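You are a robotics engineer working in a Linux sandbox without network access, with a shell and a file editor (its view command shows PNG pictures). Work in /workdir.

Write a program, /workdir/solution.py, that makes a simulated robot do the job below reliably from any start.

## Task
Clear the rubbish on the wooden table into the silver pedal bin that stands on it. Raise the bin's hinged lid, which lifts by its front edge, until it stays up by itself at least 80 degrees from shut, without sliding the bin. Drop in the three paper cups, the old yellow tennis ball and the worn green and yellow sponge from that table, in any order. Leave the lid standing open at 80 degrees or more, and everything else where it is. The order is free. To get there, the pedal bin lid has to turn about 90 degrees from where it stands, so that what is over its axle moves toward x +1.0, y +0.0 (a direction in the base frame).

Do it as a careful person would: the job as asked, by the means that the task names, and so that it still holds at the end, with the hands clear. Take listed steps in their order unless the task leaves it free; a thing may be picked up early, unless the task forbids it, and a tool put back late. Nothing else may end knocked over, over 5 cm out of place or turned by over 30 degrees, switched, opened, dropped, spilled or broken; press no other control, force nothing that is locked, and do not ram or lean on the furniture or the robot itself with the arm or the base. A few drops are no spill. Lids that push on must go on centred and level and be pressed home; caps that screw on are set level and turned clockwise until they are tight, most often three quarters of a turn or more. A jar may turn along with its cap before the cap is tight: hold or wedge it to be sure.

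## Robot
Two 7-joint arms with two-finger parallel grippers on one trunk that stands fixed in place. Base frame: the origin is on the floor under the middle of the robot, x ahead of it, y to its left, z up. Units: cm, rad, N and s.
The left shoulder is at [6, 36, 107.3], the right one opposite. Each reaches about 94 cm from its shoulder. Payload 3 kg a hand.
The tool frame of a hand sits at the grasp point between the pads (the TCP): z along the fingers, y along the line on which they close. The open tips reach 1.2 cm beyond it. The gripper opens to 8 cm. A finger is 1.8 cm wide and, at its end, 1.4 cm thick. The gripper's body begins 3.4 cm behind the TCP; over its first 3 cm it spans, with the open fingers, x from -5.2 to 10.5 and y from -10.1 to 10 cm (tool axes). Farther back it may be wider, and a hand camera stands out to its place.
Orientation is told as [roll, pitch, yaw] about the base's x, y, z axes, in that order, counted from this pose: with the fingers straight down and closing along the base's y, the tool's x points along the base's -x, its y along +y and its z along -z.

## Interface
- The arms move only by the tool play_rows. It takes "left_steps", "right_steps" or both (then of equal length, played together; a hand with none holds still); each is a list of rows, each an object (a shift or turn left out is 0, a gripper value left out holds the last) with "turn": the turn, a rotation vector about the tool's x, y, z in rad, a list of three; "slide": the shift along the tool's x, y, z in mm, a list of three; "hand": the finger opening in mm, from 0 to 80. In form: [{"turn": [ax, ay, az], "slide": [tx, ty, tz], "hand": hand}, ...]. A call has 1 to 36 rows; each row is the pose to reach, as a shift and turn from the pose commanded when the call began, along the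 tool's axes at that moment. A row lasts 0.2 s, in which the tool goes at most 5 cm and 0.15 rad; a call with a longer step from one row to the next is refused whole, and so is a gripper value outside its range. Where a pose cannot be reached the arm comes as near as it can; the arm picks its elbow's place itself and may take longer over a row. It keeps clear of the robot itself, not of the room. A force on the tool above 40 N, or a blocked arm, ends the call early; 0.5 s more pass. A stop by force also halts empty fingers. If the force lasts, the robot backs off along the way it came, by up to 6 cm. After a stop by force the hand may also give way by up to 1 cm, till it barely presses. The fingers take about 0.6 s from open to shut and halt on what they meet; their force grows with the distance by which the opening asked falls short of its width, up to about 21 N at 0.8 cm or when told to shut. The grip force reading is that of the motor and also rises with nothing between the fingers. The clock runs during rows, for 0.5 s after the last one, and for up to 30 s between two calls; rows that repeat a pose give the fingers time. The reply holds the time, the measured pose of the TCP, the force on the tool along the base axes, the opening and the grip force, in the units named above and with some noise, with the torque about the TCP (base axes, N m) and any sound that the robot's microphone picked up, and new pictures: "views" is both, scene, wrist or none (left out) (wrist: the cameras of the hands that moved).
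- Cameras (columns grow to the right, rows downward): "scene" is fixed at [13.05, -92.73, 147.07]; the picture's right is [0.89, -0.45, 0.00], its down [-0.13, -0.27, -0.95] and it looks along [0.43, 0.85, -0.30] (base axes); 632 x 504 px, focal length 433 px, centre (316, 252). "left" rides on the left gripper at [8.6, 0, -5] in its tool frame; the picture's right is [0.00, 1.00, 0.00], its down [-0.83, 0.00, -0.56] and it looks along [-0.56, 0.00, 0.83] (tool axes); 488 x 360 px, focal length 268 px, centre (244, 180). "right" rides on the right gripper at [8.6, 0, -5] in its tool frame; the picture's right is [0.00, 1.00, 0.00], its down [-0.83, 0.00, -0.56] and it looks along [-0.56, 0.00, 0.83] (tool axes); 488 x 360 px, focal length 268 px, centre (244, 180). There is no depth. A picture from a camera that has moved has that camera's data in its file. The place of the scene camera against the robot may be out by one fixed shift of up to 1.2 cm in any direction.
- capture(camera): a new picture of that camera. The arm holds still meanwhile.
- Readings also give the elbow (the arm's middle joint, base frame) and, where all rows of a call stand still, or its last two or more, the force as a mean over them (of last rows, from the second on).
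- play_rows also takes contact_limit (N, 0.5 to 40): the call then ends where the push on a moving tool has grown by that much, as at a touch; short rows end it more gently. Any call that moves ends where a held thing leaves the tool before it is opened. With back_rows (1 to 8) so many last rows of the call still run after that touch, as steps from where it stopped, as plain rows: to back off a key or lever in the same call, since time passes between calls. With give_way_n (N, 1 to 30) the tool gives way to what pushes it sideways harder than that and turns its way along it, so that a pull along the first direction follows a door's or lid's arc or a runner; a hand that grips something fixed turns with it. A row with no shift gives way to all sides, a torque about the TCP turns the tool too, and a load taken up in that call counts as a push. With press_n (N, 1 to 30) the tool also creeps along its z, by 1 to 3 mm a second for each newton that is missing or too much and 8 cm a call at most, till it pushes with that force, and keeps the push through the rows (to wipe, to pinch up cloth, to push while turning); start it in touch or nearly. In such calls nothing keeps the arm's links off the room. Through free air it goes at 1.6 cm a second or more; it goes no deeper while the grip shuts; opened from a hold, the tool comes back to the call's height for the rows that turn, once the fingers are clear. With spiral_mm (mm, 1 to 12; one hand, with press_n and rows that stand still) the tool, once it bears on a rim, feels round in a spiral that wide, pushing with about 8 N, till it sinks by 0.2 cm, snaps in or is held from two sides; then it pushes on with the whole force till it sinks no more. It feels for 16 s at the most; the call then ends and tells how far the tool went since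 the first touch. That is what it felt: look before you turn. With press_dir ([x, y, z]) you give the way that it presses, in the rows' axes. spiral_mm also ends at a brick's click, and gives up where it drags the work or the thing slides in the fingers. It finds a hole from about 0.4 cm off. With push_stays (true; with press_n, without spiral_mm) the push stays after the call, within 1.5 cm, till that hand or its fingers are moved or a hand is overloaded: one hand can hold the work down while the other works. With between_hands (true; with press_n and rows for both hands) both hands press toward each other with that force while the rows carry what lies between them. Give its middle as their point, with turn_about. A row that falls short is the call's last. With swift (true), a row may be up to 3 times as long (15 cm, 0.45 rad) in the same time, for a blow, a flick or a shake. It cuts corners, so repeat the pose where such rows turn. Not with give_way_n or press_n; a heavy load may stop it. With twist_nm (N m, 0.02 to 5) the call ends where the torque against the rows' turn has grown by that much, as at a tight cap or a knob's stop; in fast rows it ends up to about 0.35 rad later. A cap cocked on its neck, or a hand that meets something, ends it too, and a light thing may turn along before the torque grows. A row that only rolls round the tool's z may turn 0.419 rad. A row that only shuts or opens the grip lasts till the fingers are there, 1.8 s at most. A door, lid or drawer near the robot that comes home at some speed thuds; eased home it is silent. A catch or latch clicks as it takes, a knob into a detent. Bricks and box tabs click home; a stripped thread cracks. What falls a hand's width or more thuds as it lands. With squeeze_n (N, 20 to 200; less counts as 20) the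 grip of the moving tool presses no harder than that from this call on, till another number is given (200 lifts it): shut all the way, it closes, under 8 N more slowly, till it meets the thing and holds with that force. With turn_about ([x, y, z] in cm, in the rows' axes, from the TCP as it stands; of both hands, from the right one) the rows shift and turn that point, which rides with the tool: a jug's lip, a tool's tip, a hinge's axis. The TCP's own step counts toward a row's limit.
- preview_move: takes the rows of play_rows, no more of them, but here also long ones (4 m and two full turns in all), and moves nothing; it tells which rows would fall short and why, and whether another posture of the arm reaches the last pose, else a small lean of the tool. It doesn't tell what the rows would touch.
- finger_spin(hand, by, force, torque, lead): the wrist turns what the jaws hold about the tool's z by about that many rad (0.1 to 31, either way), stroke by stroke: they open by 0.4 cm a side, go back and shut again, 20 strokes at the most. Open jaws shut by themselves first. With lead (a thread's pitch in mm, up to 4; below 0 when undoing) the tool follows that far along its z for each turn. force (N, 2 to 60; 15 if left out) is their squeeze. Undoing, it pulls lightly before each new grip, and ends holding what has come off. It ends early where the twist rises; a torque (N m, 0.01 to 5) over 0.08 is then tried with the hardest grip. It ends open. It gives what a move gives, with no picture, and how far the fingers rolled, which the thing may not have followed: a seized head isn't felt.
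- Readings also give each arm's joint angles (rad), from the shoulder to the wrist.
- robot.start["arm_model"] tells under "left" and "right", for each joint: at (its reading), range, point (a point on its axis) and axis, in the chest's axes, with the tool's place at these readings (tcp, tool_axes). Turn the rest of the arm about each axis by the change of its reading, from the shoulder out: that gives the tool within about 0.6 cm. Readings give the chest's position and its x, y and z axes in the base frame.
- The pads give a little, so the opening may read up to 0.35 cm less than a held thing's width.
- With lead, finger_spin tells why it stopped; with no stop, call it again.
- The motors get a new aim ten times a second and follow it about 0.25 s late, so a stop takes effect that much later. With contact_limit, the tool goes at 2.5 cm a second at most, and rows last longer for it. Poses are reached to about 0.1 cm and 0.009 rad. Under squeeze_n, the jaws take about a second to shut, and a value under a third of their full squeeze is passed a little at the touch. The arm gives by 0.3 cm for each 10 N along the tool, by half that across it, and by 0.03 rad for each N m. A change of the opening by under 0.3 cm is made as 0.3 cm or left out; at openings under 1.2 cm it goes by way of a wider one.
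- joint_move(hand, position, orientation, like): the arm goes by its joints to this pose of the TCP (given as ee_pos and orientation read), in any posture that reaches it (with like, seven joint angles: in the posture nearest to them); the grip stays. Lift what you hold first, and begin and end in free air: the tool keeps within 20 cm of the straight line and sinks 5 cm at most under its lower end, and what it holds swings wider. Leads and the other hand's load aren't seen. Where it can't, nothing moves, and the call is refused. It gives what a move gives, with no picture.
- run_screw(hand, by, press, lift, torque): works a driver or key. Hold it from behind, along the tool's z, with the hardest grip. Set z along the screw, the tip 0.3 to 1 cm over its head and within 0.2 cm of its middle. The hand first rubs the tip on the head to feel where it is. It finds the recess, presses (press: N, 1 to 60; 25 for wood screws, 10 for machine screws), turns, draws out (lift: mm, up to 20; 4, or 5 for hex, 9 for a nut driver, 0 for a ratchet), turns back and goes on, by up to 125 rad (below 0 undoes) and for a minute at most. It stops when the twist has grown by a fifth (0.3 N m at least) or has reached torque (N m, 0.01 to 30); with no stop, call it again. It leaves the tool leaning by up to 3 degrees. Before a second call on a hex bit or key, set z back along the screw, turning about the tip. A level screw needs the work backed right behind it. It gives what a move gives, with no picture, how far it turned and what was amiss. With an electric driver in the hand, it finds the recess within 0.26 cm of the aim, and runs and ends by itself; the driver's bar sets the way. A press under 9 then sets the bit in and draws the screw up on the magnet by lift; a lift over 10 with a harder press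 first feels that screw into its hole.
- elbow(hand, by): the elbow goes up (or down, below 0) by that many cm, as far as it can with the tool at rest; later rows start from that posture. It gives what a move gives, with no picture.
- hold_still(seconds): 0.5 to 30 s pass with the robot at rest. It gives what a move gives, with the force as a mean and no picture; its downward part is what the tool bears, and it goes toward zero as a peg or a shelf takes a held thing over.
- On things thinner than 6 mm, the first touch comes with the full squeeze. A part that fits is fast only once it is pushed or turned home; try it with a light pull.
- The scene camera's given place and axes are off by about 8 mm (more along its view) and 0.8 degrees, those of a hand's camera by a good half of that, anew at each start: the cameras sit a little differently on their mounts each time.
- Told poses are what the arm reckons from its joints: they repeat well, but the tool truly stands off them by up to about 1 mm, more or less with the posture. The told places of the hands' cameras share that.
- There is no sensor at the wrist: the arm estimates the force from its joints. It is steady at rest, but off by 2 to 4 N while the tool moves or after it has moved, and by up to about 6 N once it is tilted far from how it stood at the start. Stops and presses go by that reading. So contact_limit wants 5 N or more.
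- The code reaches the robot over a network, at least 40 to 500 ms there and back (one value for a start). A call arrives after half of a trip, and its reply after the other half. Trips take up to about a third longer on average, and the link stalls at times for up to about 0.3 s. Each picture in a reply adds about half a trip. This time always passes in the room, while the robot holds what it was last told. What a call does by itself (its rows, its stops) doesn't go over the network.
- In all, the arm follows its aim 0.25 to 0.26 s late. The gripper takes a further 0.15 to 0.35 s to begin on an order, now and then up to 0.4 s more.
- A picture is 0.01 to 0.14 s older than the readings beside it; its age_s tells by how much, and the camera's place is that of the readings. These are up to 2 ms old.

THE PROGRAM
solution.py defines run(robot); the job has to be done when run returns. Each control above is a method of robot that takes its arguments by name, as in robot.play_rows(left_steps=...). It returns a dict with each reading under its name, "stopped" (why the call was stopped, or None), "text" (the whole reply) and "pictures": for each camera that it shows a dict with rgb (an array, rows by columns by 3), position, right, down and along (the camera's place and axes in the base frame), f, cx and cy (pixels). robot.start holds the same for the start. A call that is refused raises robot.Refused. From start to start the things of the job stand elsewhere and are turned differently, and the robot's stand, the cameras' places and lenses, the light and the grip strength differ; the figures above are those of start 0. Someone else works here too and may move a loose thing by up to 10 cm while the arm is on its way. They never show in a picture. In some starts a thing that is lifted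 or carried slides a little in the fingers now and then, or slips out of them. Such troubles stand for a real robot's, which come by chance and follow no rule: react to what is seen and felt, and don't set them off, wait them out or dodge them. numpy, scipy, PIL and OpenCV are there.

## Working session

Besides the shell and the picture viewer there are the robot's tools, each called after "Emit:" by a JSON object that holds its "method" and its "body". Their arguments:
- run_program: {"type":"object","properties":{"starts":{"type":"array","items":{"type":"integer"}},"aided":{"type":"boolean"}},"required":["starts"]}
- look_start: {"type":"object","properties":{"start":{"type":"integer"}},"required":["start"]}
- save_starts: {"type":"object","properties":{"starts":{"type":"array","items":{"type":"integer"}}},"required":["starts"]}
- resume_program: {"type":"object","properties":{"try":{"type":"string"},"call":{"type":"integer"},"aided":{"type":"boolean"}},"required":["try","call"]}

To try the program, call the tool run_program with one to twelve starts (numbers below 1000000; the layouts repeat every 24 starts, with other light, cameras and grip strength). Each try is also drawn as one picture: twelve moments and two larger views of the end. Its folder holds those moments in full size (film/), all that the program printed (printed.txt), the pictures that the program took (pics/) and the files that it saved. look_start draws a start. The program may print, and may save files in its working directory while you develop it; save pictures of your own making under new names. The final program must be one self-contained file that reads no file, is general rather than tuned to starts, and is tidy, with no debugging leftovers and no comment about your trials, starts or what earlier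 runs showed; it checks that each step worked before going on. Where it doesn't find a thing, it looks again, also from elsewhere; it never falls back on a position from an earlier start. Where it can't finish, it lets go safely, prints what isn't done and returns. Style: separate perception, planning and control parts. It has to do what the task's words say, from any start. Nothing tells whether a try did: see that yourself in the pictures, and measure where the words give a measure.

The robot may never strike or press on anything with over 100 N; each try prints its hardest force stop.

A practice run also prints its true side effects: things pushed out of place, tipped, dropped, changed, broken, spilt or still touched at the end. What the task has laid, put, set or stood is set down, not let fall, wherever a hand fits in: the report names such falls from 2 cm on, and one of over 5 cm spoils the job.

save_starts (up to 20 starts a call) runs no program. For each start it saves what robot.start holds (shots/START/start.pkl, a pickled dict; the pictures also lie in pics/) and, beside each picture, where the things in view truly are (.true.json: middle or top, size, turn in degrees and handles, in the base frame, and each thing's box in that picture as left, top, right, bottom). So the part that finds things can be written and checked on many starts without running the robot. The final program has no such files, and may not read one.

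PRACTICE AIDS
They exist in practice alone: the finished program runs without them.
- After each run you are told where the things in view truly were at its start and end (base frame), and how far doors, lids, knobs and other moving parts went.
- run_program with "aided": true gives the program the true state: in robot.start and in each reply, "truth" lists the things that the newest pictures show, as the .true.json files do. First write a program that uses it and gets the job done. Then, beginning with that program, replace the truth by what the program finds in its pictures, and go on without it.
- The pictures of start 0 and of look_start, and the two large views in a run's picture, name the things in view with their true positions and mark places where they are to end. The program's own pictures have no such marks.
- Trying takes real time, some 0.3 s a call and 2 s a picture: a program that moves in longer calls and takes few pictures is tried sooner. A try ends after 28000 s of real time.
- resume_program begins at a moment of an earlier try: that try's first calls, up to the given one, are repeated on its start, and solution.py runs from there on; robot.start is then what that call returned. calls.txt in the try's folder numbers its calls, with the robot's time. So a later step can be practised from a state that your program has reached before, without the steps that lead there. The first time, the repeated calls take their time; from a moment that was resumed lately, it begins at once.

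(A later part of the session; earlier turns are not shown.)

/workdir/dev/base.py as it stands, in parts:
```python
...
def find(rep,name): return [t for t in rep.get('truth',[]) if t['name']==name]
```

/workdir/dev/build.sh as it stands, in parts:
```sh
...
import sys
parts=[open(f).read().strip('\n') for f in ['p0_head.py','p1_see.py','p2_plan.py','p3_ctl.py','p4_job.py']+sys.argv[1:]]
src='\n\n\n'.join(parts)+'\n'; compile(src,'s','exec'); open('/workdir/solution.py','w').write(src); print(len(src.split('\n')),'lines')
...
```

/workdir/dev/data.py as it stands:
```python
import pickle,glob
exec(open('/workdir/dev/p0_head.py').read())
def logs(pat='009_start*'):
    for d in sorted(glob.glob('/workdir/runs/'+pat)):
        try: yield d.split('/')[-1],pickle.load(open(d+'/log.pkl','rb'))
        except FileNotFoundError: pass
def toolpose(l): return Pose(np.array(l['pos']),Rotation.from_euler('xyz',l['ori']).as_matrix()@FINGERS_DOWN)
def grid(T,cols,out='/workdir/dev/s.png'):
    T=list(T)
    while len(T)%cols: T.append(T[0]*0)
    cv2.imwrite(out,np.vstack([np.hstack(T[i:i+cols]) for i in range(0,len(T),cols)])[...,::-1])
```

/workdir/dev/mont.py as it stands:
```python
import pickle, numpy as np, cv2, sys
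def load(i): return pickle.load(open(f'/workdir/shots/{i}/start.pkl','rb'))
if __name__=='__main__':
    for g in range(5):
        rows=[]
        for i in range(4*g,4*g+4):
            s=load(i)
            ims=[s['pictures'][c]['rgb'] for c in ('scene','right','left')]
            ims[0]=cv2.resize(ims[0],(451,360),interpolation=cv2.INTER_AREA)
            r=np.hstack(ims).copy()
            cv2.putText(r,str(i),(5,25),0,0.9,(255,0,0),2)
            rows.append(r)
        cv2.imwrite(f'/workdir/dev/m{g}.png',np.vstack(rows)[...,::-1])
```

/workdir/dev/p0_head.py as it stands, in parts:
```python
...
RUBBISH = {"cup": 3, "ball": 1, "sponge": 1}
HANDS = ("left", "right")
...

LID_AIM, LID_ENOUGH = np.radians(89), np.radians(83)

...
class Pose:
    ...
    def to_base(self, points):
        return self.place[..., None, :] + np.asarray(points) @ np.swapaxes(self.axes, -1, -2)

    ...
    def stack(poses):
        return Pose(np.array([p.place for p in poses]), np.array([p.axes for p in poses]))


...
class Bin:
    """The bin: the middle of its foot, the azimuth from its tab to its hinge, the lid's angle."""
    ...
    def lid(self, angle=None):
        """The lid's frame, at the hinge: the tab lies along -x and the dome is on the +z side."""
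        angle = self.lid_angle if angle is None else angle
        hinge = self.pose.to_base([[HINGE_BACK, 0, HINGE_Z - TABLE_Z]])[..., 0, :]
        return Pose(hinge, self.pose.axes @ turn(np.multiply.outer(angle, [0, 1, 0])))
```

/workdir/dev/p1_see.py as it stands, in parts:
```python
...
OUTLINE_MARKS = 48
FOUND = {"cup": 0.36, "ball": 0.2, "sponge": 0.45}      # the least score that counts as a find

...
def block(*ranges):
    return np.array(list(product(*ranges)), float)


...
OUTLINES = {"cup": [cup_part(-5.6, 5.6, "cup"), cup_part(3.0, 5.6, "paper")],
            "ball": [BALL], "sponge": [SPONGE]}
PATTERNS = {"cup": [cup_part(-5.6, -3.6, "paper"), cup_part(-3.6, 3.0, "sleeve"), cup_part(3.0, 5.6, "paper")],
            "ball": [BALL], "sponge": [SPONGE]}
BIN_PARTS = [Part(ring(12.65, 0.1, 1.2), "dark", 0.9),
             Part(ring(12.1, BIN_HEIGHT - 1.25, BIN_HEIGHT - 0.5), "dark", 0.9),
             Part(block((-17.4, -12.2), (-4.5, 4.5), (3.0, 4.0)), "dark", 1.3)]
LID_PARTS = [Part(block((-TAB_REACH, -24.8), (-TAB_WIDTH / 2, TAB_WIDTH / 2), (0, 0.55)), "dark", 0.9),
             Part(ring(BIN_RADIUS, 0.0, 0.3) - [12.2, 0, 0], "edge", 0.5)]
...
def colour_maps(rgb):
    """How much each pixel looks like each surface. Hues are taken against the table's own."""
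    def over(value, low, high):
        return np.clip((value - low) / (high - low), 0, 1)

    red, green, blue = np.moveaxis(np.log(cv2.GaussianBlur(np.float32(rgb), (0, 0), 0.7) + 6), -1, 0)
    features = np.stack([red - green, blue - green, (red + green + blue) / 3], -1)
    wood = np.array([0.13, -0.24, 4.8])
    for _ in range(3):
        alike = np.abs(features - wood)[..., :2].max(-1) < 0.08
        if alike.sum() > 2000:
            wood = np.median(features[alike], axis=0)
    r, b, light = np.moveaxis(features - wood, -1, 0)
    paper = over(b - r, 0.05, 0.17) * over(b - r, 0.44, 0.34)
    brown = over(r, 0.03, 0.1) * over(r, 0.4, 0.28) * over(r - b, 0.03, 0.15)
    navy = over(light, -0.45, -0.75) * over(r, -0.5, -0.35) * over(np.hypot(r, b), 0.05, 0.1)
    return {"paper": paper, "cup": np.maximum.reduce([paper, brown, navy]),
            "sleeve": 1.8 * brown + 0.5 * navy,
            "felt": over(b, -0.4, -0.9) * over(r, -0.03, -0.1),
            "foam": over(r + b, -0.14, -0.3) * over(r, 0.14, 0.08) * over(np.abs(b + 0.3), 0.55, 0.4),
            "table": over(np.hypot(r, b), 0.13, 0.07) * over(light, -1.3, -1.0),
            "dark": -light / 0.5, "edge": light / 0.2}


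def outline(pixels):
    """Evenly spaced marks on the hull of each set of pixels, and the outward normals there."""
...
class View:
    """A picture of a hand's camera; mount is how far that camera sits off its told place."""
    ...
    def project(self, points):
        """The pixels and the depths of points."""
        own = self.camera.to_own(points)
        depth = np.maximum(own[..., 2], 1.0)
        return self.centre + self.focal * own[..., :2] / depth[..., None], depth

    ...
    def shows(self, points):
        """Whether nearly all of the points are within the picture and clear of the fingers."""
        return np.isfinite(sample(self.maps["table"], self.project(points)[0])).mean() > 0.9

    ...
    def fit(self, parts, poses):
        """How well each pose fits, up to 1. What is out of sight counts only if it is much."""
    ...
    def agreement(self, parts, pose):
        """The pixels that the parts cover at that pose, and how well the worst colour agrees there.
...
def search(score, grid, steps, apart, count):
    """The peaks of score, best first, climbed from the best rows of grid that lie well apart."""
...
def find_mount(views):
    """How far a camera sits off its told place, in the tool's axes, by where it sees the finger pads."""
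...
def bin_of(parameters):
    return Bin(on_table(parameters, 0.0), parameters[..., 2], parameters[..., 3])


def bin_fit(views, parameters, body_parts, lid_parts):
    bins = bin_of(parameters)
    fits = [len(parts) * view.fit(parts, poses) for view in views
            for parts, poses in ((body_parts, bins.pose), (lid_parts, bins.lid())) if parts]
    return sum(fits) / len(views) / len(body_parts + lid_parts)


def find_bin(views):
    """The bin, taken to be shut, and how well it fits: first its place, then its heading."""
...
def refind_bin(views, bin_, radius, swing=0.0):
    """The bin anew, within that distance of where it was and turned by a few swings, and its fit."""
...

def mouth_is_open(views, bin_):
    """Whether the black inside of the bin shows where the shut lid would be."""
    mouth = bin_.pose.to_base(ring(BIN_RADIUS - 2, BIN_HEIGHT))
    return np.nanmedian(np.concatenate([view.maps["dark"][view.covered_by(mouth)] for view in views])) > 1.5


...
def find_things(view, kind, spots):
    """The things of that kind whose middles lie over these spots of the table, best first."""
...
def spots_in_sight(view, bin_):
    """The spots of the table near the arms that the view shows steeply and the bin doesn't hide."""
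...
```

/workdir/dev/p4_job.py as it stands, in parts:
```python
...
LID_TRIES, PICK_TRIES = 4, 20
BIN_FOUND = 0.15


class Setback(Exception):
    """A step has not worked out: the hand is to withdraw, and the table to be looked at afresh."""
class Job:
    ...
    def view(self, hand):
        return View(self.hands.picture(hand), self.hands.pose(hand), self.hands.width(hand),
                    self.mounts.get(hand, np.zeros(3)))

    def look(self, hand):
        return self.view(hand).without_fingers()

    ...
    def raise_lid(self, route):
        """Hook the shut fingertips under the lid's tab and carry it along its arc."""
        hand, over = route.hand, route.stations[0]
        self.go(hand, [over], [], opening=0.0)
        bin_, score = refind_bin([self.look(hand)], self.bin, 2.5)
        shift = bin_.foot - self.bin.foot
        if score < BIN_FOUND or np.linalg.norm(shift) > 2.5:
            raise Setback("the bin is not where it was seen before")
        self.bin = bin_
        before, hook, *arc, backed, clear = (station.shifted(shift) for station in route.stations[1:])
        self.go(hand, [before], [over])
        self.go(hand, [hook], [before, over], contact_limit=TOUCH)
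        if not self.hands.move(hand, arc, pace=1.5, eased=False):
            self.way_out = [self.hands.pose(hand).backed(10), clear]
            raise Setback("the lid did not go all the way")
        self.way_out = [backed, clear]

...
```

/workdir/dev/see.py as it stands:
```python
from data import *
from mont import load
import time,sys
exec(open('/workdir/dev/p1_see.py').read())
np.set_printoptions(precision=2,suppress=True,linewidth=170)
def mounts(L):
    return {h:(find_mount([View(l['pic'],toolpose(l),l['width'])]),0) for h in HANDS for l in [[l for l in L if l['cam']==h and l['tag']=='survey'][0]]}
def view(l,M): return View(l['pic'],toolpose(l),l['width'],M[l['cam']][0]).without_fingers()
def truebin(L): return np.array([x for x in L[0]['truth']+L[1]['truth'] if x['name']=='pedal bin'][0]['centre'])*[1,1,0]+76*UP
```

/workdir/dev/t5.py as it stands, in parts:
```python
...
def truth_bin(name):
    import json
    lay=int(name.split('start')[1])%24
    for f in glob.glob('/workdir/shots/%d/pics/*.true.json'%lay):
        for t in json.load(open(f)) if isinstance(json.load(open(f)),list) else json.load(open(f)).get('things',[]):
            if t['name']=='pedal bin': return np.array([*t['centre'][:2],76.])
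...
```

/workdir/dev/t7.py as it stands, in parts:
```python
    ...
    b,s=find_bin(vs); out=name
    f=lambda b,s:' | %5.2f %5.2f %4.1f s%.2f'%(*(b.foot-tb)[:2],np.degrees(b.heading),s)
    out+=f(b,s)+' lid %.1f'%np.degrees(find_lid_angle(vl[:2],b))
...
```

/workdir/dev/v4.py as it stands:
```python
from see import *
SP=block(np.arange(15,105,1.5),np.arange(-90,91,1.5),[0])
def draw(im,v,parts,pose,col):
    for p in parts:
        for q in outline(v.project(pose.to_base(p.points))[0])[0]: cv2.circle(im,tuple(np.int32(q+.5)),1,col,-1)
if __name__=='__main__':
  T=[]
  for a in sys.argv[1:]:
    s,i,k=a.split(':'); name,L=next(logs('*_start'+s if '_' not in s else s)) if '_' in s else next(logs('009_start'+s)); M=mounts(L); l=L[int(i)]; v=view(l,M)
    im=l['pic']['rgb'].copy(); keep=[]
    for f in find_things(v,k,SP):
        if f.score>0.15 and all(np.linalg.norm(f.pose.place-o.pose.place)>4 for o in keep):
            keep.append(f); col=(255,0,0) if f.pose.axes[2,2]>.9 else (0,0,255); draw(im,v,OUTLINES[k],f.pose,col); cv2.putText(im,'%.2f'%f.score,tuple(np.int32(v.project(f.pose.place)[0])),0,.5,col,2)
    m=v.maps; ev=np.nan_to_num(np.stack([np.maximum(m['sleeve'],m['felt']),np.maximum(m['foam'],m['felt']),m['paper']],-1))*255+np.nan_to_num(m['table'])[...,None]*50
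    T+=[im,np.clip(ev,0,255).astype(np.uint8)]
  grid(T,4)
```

```bash
cd /workdir/dev; cat > t8.py <<'E'
from t5 import *
import os
def prep(name,L):
    f='/workdir/dev/cache_%s.pkl'%name
    if os.path.exists(f): return pickle.load(open(f,'rb'))
    M={h:(find_mount([View(l['pic'],toolpose(l),l['width']) for l in L if l['cam']==h and l['tag']=='cal']),0) for h in HANDS}
    vs=[view(l,M) for l in L if l['tag']=='survey'][:2]; vl=[view(l,M) for l in L if l['tag']=='lidlook']
    b,s=find_bin(vs); b2,s=refind_bin(vs+vl[:2],b,2.5,0.03)
    r=(M,b2.foot,b2.heading); pickle.dump(r,open(f,'wb')); return r
if __name__=='__main__':
  T=[]
  for name,L in logs(sys.argv[1]):
    M,foot,hd=prep(name,L); b2=Bin(foot,hd); tb=truth_bin(name)
    l=[l for l in L if l['tag']=='overtab'][0]; v=view(l,M)
    b3,s=refind_bin([v],b2,2.5); print(name,(b2.foot-tb)[:2],(b3.foot-tb)[:2],s.round(2),M[l['cam']][0])
    im=cv2.resize(l['pic']['rgb'],None,fx=2,fy=2)
    for b,col in ((b3,(255,0,0)),(Bin(tb,0.),(0,255,0))):
      for parts,pose in ((BIN_PARTS,b.pose),(LID_PARTS,b.lid())):
        for p in parts:
          for q in outline(v.project(pose.to_base(p.points))[0])[0]: cv2.circle(im,tuple(np.int32(2*q+1)),1,col,-1)
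    T.append(im[:560,170:810])
  grid(T[:9],3)
E
python3 t8.py '015_*'
```

```text
015_start1 [ 0.63 -0.19] [-0.22  0.1 ] 0.29 [ 0.51 -0.36 -0.38]
015_start11 [-0.12  0.24] [0.03 0.4 ] 0.27 [-0.08  0.42  0.17]
015_start16 [-0.02 -0.  ] [-0.07 -0.43] 0.26 [-0.15  0.52  0.37]
015_start17 [-0.13 -0.05] [-0.13 -0.61] 0.25 [-0.23 -0.6   0.56]
015_start18 [ 0.13 -0.13] [-1.11  0.45] 0.22 [-0.52 -0.03  0.87]
015_start19 [-0.25  0.14] [-0.08  0.19] 0.27 [ 0.41  0.89 -0.49]
015_start37 [-0.07 -0.41] [ 0.21 -0.14] 0.32 [ 0.42 -0.48  0.25]
015_start6 [-0.29  0.01] [-0.6  -0.39] 0.26 [-0.05  0.   -0.17]
```

View /workdir/dev/s.png

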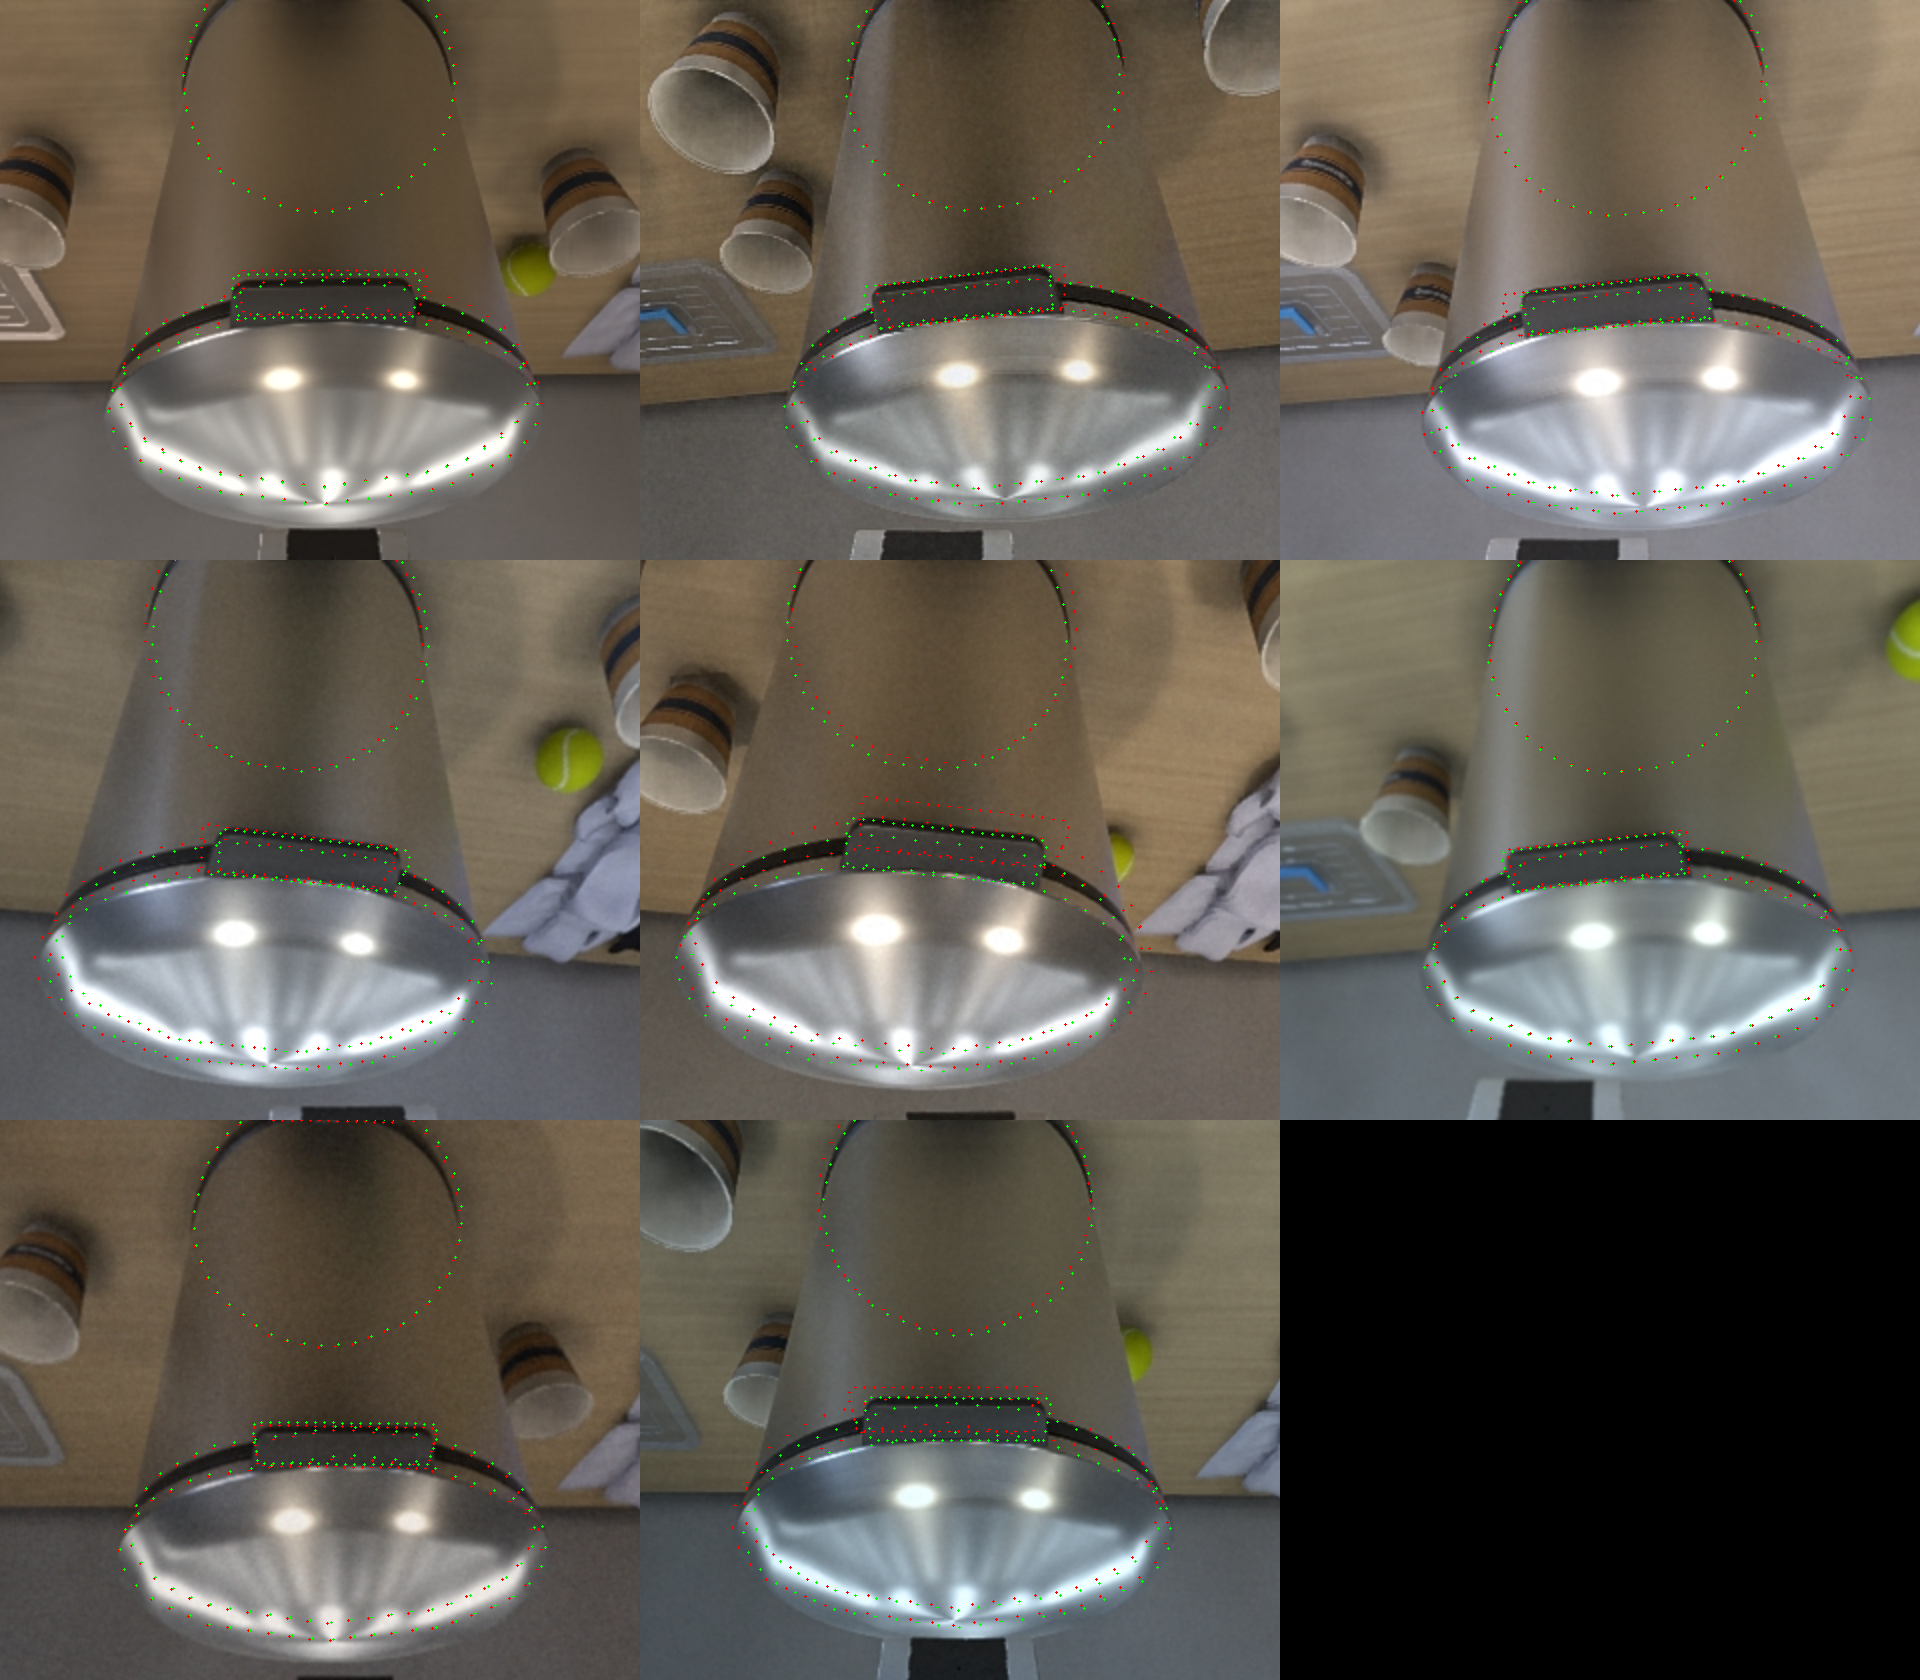

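```bash
cd /workdir/dev; cat > t9.py <<'E'
from t8 import *
import see
def feats(rgb):
    red, green, blue = np.moveaxis(np.log(cv2.GaussianBlur(np.float32(rgb), (0, 0), 0.7) + 6), -1, 0)
    features = np.stack([red - green, blue - green, (red + green + blue) / 3], -1)
    wood = np.array([0.13, -0.24, 4.8])
    for _ in range(3):
        alike = np.abs(features - wood)[..., :2].max(-1) < 0.08
        if alike.sum() > 2000: wood = np.median(features[alike], axis=0)
    return np.moveaxis(features - wood, -1, 0),wood
def over(value, low, high): return np.clip((value - low) / (high - low), 0, 1)
def plastic(rgb):
    (r,b,light),w=feats(rgb)
    return over(light,-0.1,-0.4)*over(b-r,0.08,0.2)
if __name__=='__main__':
  T=[];E={}
  for name,L in logs(sys.argv[1]):
    M,foot,hd=prep(name,L); b2=Bin(foot,hd); tb=truth_bin(name)
    l=[l for l in L if l['tag']=='overtab'][0]; v=view(l,M); v.maps['plastic']=plastic(l['pic']['rgb'])
    P=lambda ps,reach=None:[replace(p,colour='plastic',reach=reach or p.reach) for p in ps]
    out=name+' %5.2f %5.2f'%tuple((foot-tb)[:2]); E.setdefault(-1,[]).append((foot-tb)[:2])
    for i,(bp,lp) in enumerate(((BIN_PARTS,LID_PARTS),(P(BIN_PARTS[:2]),P(LID_PARTS[:1])),([],P(LID_PARTS[:1])),([],P(LID_PARTS[:1],0.5)),(BIN_PARTS[:1],P(LID_PARTS[:1])),(BIN_PARTS[:1],LID_PARTS[:1]))):
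        span=np.linspace(-2.5,2.5,11); grid_=block(span,span,[0],[0])+[*foot[:2],hd,0]
        pk,sc=search(lambda p: bin_fit([v],p,bp,lp),grid_,[.25,.25,0,0],1,3)
        e=pk[0][:2]-tb[:2]; E.setdefault(i,[]).append(e); out+=' | %5.2f %5.2f s%.2f'%(*e,sc[0])
    print(out); T.append(np.repeat(np.uint8(255*v.maps['plastic'])[...,None],3,2))
  for i,e in E.items(): print(i,np.mean(e,0),np.std(e,0),np.abs(e).max(0))
  grid(T[:16],4)
E
python3 t9.py '01[015]_*'
```

```text
010_start0 -0.49 -0.13 | -0.18  0.41 s0.25 | -0.03 -0.06 s0.34 | -0.01 -0.01 s0.80 | -0.02  0.01 s0.72 | -0.04  0.21 s0.43 | -0.15  0.25 s0.36
011_start1  0.58 -0.14 |  0.31 -0.15 s0.30 |  0.45 -0.41 s0.31 |  0.45 -0.09 s0.79 |  0.43 -0.03 s0.73 |  0.45 -0.21 s0.47 |  0.30 -0.17 s0.37
011_start12  0.41  0.35 | -0.52 -0.20 s0.25 |  0.31  0.13 s0.28 |  0.33  0.08 s0.73 |  0.33  0.34 s0.66 |  0.34 -0.21 s0.42 |  0.16 -0.19 s0.37
011_start13 -0.40  0.33 | -0.04  0.23 s0.30 |  0.04 -0.11 s0.32 |  0.16 -0.02 s0.78 |  0.13  0.02 s0.71 |  0.12  0.12 s0.44 |  0.08  0.19 s0.41
011_start14  0.08  0.20 |  0.20  0.14 s0.29 |  0.26  0.14 s0.33 |  0.29  0.13 s0.82 |  0.29  0.05 s0.75 |  0.29  0.13 s0.42 |  0.17 -0.02 s0.36
011_start15 -0.84  0.30 | -0.27  0.25 s0.24 | -0.30  0.02 s0.27 | -0.12  0.21 s0.65 | -0.09  0.21 s0.58 | -0.20  0.23 s0.36 | -0.26  0.24 s0.37
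011_start18  0.10 -0.10 | -0.15  0.20 s0.24 |  0.02  0.05 s0.29 | -0.00  0.19 s0.75 |  0.04  0.22 s0.68 | -0.04  0.17 s0.41 | -0.18  0.18 s0.32
015_start1  0.63 -0.19 |  0.35 -0.14 s0.31 |  0.49 -0.38 s0.31 |  0.49 -0.12 s0.81 |  0.49 -0.03 s0.74 |  0.49 -0.11 s0.47 |  0.34 -0.16 s0.37
015_start11 -0.12  0.24 |  0.03  0.40 s0.27 |  0.01  0.22 s0.32 |  0.05  0.15 s0.74 |  0.02  0.17 s0.70 |  0.01  0.35 s0.40 |  0.03  0.36 s0.37
015_start16 -0.02 -0.00 | -0.07 -0.44 s0.26 | -0.16 -0.07 s0.32 | -0.12  0.26 s0.78 | -0.11  0.26 s0.72 | -0.12 -0.27 s0.41 | -0.10 -0.28 s0.37
015_start17 -0.13 -0.05 | -0.14 -0.62 s0.25 | -0.15 -0.25 s0.30 | -0.15 -0.59 s0.69 | -0.16 -0.55 s0.64 | -0.15 -0.48 s0.39 | -0.13 -0.48 s0.36
015_start18  0.13 -0.13 | -0.11  0.19 s0.25 |  0.06  0.08 s0.28 |  0.07 -0.13 s0.74 |  0.10 -0.12 s0.68 |  0.03  0.18 s0.42 | -0.15  0.20 s0.34
015_start19 -0.25  0.14 | -0.08  0.19 s0.27 | -0.07  0.11 s0.34 | -0.04  0.09 s0.80 | -0.06  0.11 s0.73 | -0.08  0.11 s0.39 | -0.08  0.20 s0.33
015_start37 -0.07 -0.41 |  0.21 -0.14 s0.32 |  0.34 -0.06 s0.31 |  0.41 -0.03 s0.70 |  0.42 -0.09 s0.64 |  0.43 -0.29 s0.44 |  0.22 -0.38 s0.37
015_start6 -0.29  0.01 |  0.05 -0.25 s0.26 |  0.02 -0.13 s0.33 |  0.05  0.23 s0.79 |  0.04  0.23 s0.74 |  0.03 -0.13 s0.47 |  0.04 -0.17 s0.39
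-1 [-0.05  0.03] [0.38 0.22] [0.84 0.41]
0 [-0.03  0.01] [0.22 0.3 ] [0.52 0.62]
1 [ 0.09 -0.05] [0.23 0.18] [0.49 0.41]
2 [0.12 0.02] [0.21 0.2 ] [0.49 0.59]
3 [0.12 0.05] [0.21 0.21] [0.49 0.55]
4 [ 0.11 -0.02] [0.23 0.23] [0.49 0.48]
5 [ 0.02 -0.01] [0.18 0.25] [0.34 0.48]
```

View /workdir/dev/s.png

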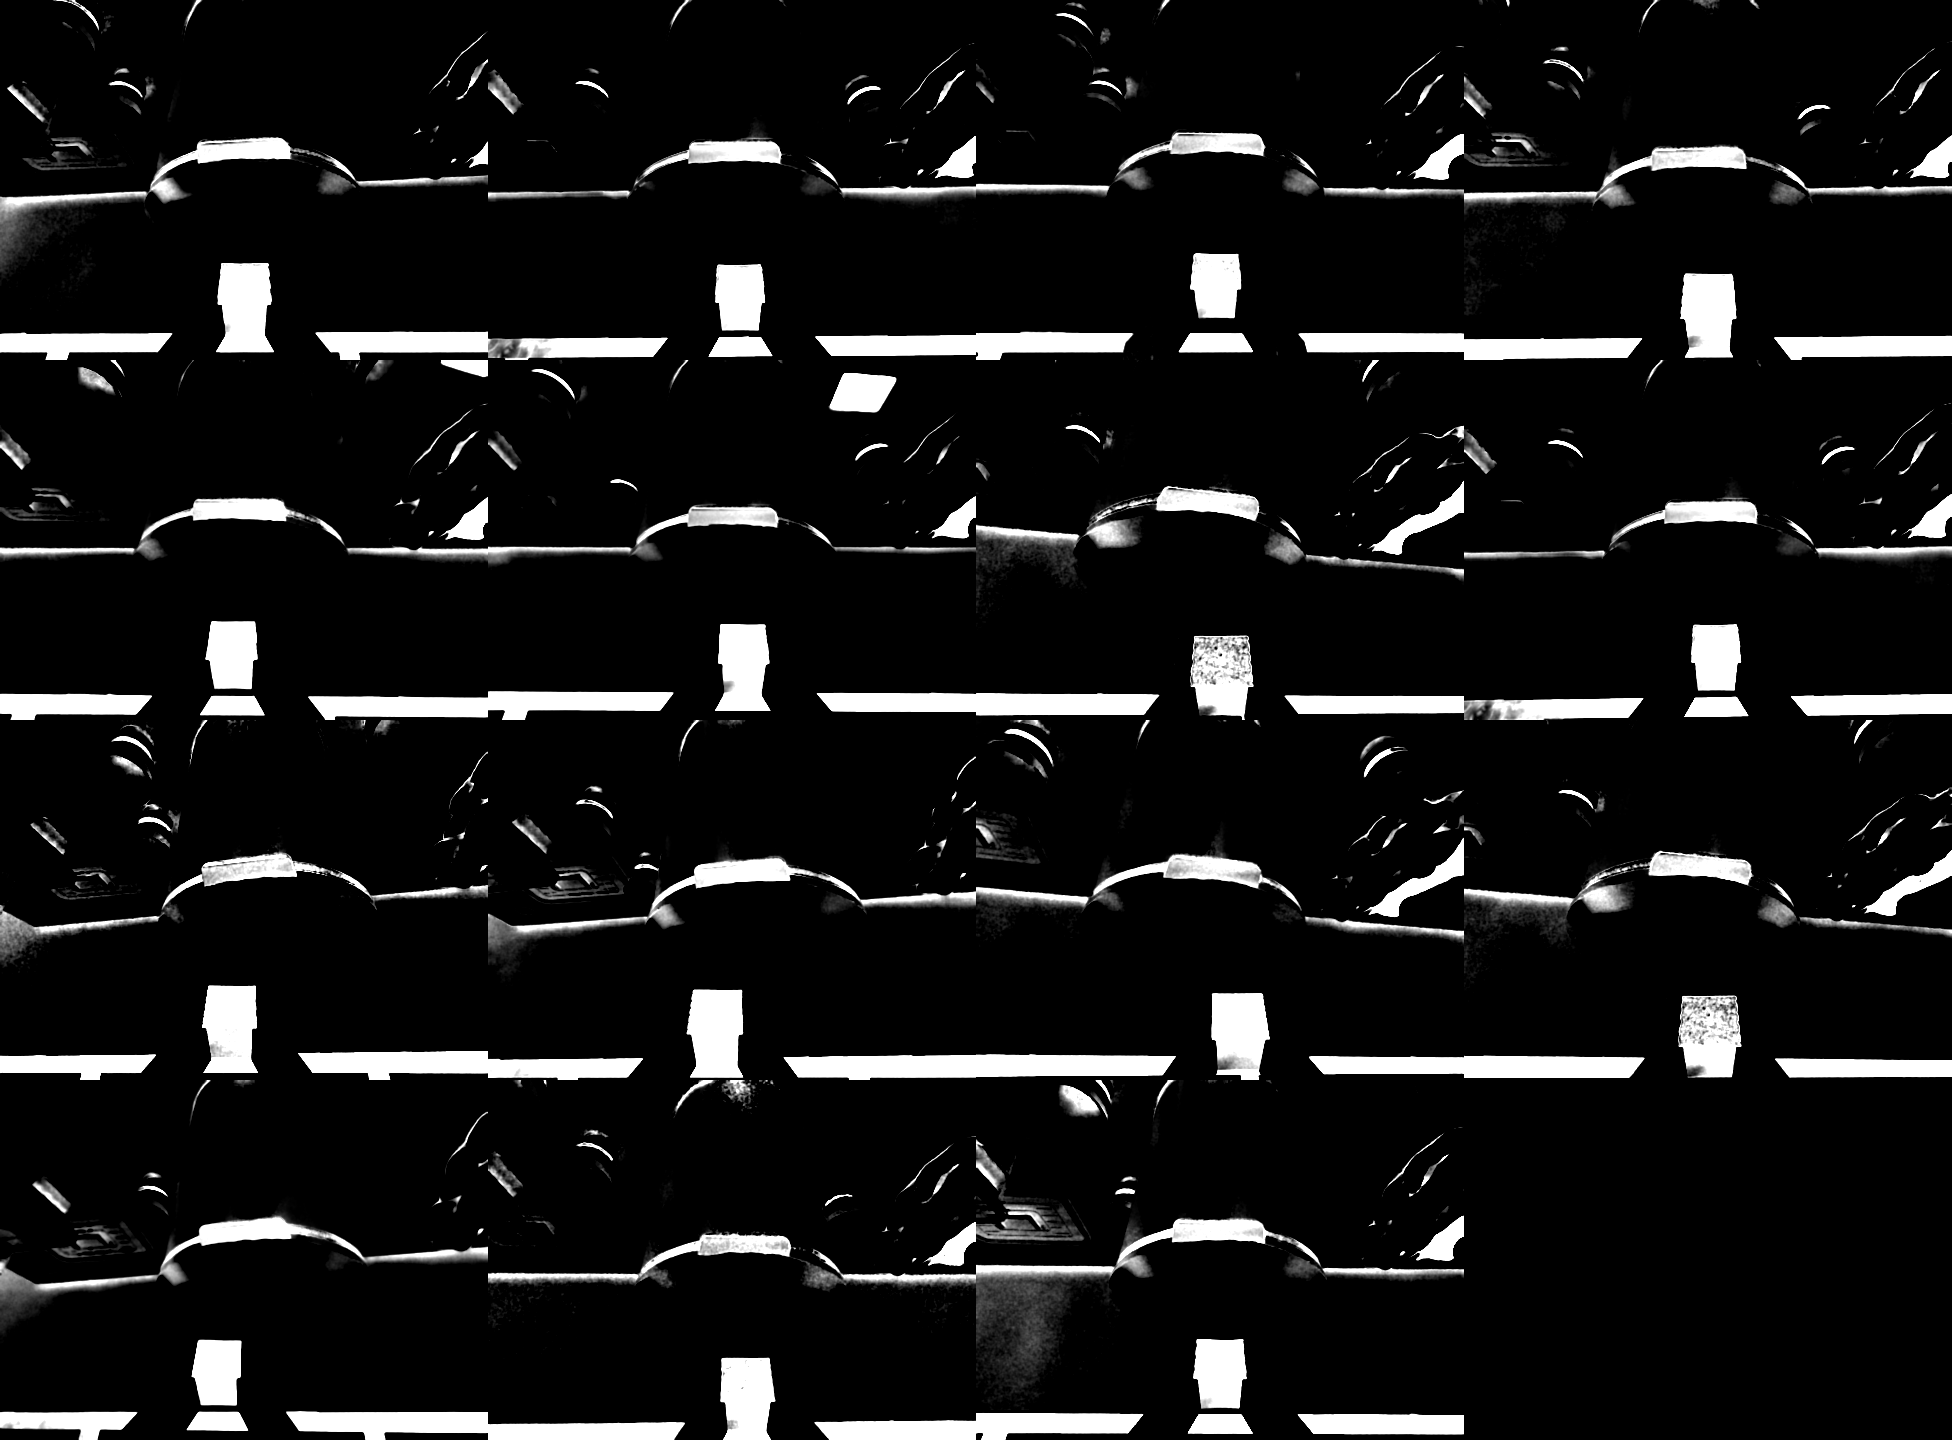

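```bash
cd /workdir/dev; python3 - <<'E'
def sub(f,a,b):
    s=open(f).read(); assert s.count(a)==1,(f,a,s.count(a)); open(f,'w').write(s.replace(a,b))
sub('p1_see.py','''            "dark": -light / 0.5''','''            "plastic": over(light, -0.1, -0.4) * over(b - r, 0.08, 0.2),
            "dark": -light / 0.5''')
sub('p1_see.py','''def mouth_is_open(''','''def find_tab(view, bin_):
    """The bin as a close view of its shut lid's tab places it, or None."""
    span = np.arange(-2.5, 2.6, 0.4)
    grid = block(span, span, [0], [0]) + [*bin_.foot[:2], bin_.heading, 0]
    tab = [replace(LID_PARTS[0], colour="plastic")]
    peaks, scores = search(lambda p: bin_fit([view], p, [], tab), grid, [0.2, 0.2, 0, 0], 1, 3)
    return bin_of(peaks[0]) if scores[0] > FOUND["tab"] else None


def mouth_is_open(''')
sub('p1_see.py','''FOUND = {"cup": 0.36, "ball": 0.2, "sponge": 0.45}      # the least score that counts as a find''','''# The least score that counts as a find.
FOUND = {"cup": 0.36, "ball": 0.2, "sponge": 0.45, "bin": 0.15, "tab": 0.4}''')
s=open('p4_job.py').read().replace('BIN_FOUND = 0.15\n','').replace('BIN_FOUND','FOUND["bin"]'); open('p4_job.py','w').write(s)
sub('p4_job.py','''        bin_, score = refind_bin([self.look(hand)], self.bin, 2.5)
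        shift = bin_.foot - self.bin.foot
        if score < FOUND["bin"] or np.linalg.norm(shift) > 2.5:
            raise Setback("the bin is not where it was seen before")
        self.bin = bin_
''','''        bin_ = find_tab(self.look(hand), self.bin) if self.bin.lid_angle < LID_SHUT else self.bin
        if not bin_:
            raise Setback("the lid's tab is not where it was seen before")
        shift, self.bin = bin_.foot - self.bin.foot, bin_
''')
sub('p0_head.py','LID_AIM, LID_ENOUGH = np.radians(89), np.radians(83)','LID_SHUT, LID_ENOUGH, LID_AIM = np.radians([8, 83, 89])')
E
cat > t10.py <<'E'
from t8 import *
import json,re
def truth_things(name):
    lay=int(name.split('start')[1])%24; out=[]
    for f in glob.glob('/workdir/shots/%d/pics/*.true.json'%lay):
        j=json.load(open(f))
        for t in j if isinstance(j,list) else j.get('things',[]):
            k={'paper cup':'cup','tennis ball':'ball','sponge':'sponge'}.get(t['name'])
            if k: out.append((k,np.array(t['centre'][:2])))
    for m in re.finditer(r'(cup|ball|sponge) \[ *(-?[\d.]+) +(-?[\d.]+) *\]',open('/workdir/runs/%s/printed.txt'%name).read()):
        out.append((m[1],np.array([float(m[2]),float(m[3])])))
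    return out
if __name__=='__main__':
  TH=dict(FOUND)
  for k in RUBBISH: FOUND[k]=0.1
  tags=sys.argv[2].split(',')
  for name,L in logs(sys.argv[1]):
    M,foot,hd=prep(name,L); b=Bin(foot,hd); tt=truth_things(name); res={k:([],[]) for k in RUBBISH}
    S=[l for l in L if l['tag'] in tags]
    if 'survey' in tags: S=S[2:4]+S[6:8]+S[-2:]
    for l in S:
        v=view(l,M); sp=spots_in_sight(v,b)
        for k in RUBBISH:
            for f in find_things(v,k,sp):
                if not v.shows(f.pose.to_base(OUTLINES[k][0].points)): continue
                ok=any(kk==k and np.linalg.norm(p-f.pose.place[:2])<3 for kk,p in tt)
                res[k][ok].append((round(f.score,2),l['n'],f.pose.place[:2].round().astype(int).tolist(),round(f.pose.axes[2,2])))
    print(name,*['%s T%s F%s'%(k,[tuple(map(lambda x:float(x) if isinstance(x,np.floating) else x,r)) for r in sorted(res[k][1])[:1]],[tuple(map(lambda x:float(x) if isinstance(x,np.floating) else x,r)) for r in sorted(res[k][0])[-1:]]) for k in RUBBISH],flush=True)
E
(python3 t10.py '01[01]_*' survey > o1.txt &  python3 t10.py '015_*' survey > o2.txt; wait); cat o1.txt o2.txt
```

```text
010_start0 cup T[(0.68, 18, [79, -35], 1)] F[(0.27, 142, [75, 55], 0)] ball T[(0.62, 18, [78, 23], 1)] F[] sponge T[(0.9, 17, [47, 26], 1)] F[(0.13, 18, [79, 25], 1)]
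011_start1 cup T[(0.36, 53, [72, -19], 1)] F[(0.28, 17, [94, 74], 0)] ball T[(0.21, 17, [85, 36], 1)] F[(0.16, 53, [88, 36], 1)] sponge T[(0.92, 17, [37, 23], 1)] F[]
011_start12 cup T[(0.59, 18, [74, -22], 1)] F[(0.27, 134, [94, 63], 0)] ball T[(0.64, 54, [69, 20], 1)] F[] sponge T[(0.94, 17, [29, 34], 1)] F[]
011_start13 cup T[(0.53, 51, [77, -21], 1)] F[(0.29, 51, [75, 70], 0)] ball T[(0.65, 17, [61, 42], 1)] F[] sponge T[(0.89, 18, [53, 12], 1)] F[(0.1, 51, [62, 42], 1)]
011_start14 cup T[(0.55, 18, [55, 11], 1)] F[(0.27, 17, [91, 52], 1)] ball T[(0.19, 18, [70, 15], 1)] F[] sponge T[(0.81, 18, [54, 26], 1)] F[(0.11, 55, [71, 13], 1)]
011_start15 cup T[(0.68, 56, [81, -26], 1)] F[(0.29, 17, [65, 63], 0)] ball T[(0.62, 17, [52, 38], 1)] F[] sponge T[(0.84, 17, [59, 22], 1)] F[(0.1, 17, [53, 38], 1)]
011_start18 cup T[(0.7, 18, [68, -6], 1)] F[(0.24, 187, [61, 78], 0)] ball T[(0.62, 54, [83, 41], 1)] F[] sponge T[] F[(0.13, 17, [85, 41], 1)]
015_start1 cup T[(0.36, 54, [72, -19], 1)] F[(0.29, 54, [94, 74], 0)] ball T[(0.2, 17, [85, 37], 1)] F[] sponge T[(0.91, 17, [37, 23], 1)] F[]
015_start11 cup T[(0.48, 57, [52, -25], 1)] F[(0.27, 144, [60, 61], 0)] ball T[(0.75, 56, [46, 32], 1)] F[] sponge T[(0.92, 17, [29, 0], 1)] F[]
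015_start16 cup T[(0.59, 18, [62, -36], 1)] F[(0.27, 156, [60, 59], 0)] ball T[(0.38, 18, [67, 29], 1)] F[] sponge T[(0.89, 18, [35, -14], 1)] F[(0.13, 18, [67, 33], 0)]
015_start17 cup T[(0.47, 18, [47, -22], 1)] F[(0.27, 142, [60, 73], 0)] ball T[(0.71, 17, [64, 41], 1)] F[] sponge T[(0.86, 18, [34, 11], 1)] F[]
015_start18 cup T[(0.69, 56, [69, -6], 1)] F[(0.24, 159, [61, 78], 0)] ball T[(0.61, 17, [83, 41], 1)] F[] sponge T[] F[(0.13, 55, [85, 42], 1)]
015_start19 cup T[(0.54, 54, [46, 27], 1)] F[(0.29, 142, [60, 59], 0)] ball T[(0.57, 17, [60, 22], 1)] F[] sponge T[(0.92, 17, [28, 27], 1)] F[(0.13, 54, [61, 22], 1)]
015_start37 cup T[(0.44, 55, [61, -26], 1)] F[(0.28, 17, [75, 68], 0)] ball T[(0.6, 17, [62, 41], 1)] F[] sponge T[(0.84, 18, [53, 12], 1)] F[(0.12, 17, [64, 42], 1)]
015_start6 cup T[(0.51, 18, [61, -11], 1)] F[(0.3, 156, [70, 73], 0)] ball T[(0.61, 17, [84, 29], 1)] F[] sponge T[(0.94, 17, [39, 24], 1)] F[(0.11, 56, [86, 28], 1)]
```

```bash
cd /workdir/dev; cat > v6.py <<'E'
from t10 import *
T=[]
for k in RUBBISH: FOUND[k]=0.1
for a in sys.argv[1:]:
    s,n,x,y=a.split(':'); name,L=next(logs(s)); M,foot,hd=prep(name,L); l=[l for l in L if l['n']==int(n)][0]; v=view(l,M)
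    sp=block(np.arange(-3,4),np.arange(-3,4),[0])+[float(x),float(y),0]
    f=find_things(v,'cup',sp)[0]
    print(a,f.pose.place,round(f.score,2),'fits',[v.fit([p],f.pose).round(2) for p in OUTLINES['cup']],'share',round(v.agreement(PATTERNS['cup'],f.pose)[1],2))
    c=np.int32(v.project(f.pose.place)[0]); m=v.maps
    ev=np.nan_to_num(np.stack([m['sleeve'],0*m['foam'],m['paper']],-1))*255+np.nan_to_num(m['table'])[...,None]*50
    for im in (l['pic']['rgb'],np.clip(ev,0,255).astype(np.uint8)):
        im=cv2.resize(cv2.getRectSubPix(im,(80,80),(int(c[0]),int(c[1]))),None,fx=4,fy=4,interpolation=cv2.INTER_NEAREST)
        for p in OUTLINES['cup']:
            for q in outline(v.project(f.pose.to_base(p.points))[0])[0]: cv2.circle(im,tuple(np.int32((q-c+40)*4)),1,(0,255,0),-1)
        T.append(im)
grid(T,6)
E
python3 v6.py 015_start37:55:61:-26 015_start17:18:47:-22 015_start11:57:52:-25 015_start6:18:61:-11 015_start19:54:46:27 011_start13:51:77:-21 015_start6:156:70:73 015_start1:54:94:74 015_start19:142:60:59
```

```text
015_start37:55:61:-26 [ 61.36 -26.22  81.6 ] 0.44 fits [np.float64(0.61), np.float64(0.8)] share 0.63
015_start17:18:47:-22 [ 47.47 -22.11  81.6 ] 0.47 fits [np.float64(0.65), np.float64(0.8)] share 0.65
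015_start11:57:52:-25 [ 51.61 -24.98  81.6 ] 0.49 fits [np.float64(0.72), np.float64(0.81)] share 0.63
015_start6:18:61:-11 [ 61.19 -10.6   81.6 ] 0.51 fits [np.float64(0.68), np.float64(0.85)] share 0.66
015_start19:54:46:27 [45.62 26.94 81.6 ] 0.54 fits [np.float64(0.7), np.float64(0.8)] share 0.72
011_start13:51:77:-21 [ 76.56 -20.64  81.6 ] 0.53 fits [np.float64(0.57), np.float64(0.64)] share 0.88
015_start6:156:70:73 [69.9  73.09 79.72] 0.3 fits [np.float64(0.42), np.float64(0.52)] share 0.63
015_start1:54:94:74 [93.57 73.77 79.72] 0.29 fits [np.float64(0.43), np.float64(0.46)] share 0.64
015_start19:142:60:59 [59.73 59.32 79.72] 0.29 fits [np.float64(0.38), np.float64(0.55)] share 0.62
```

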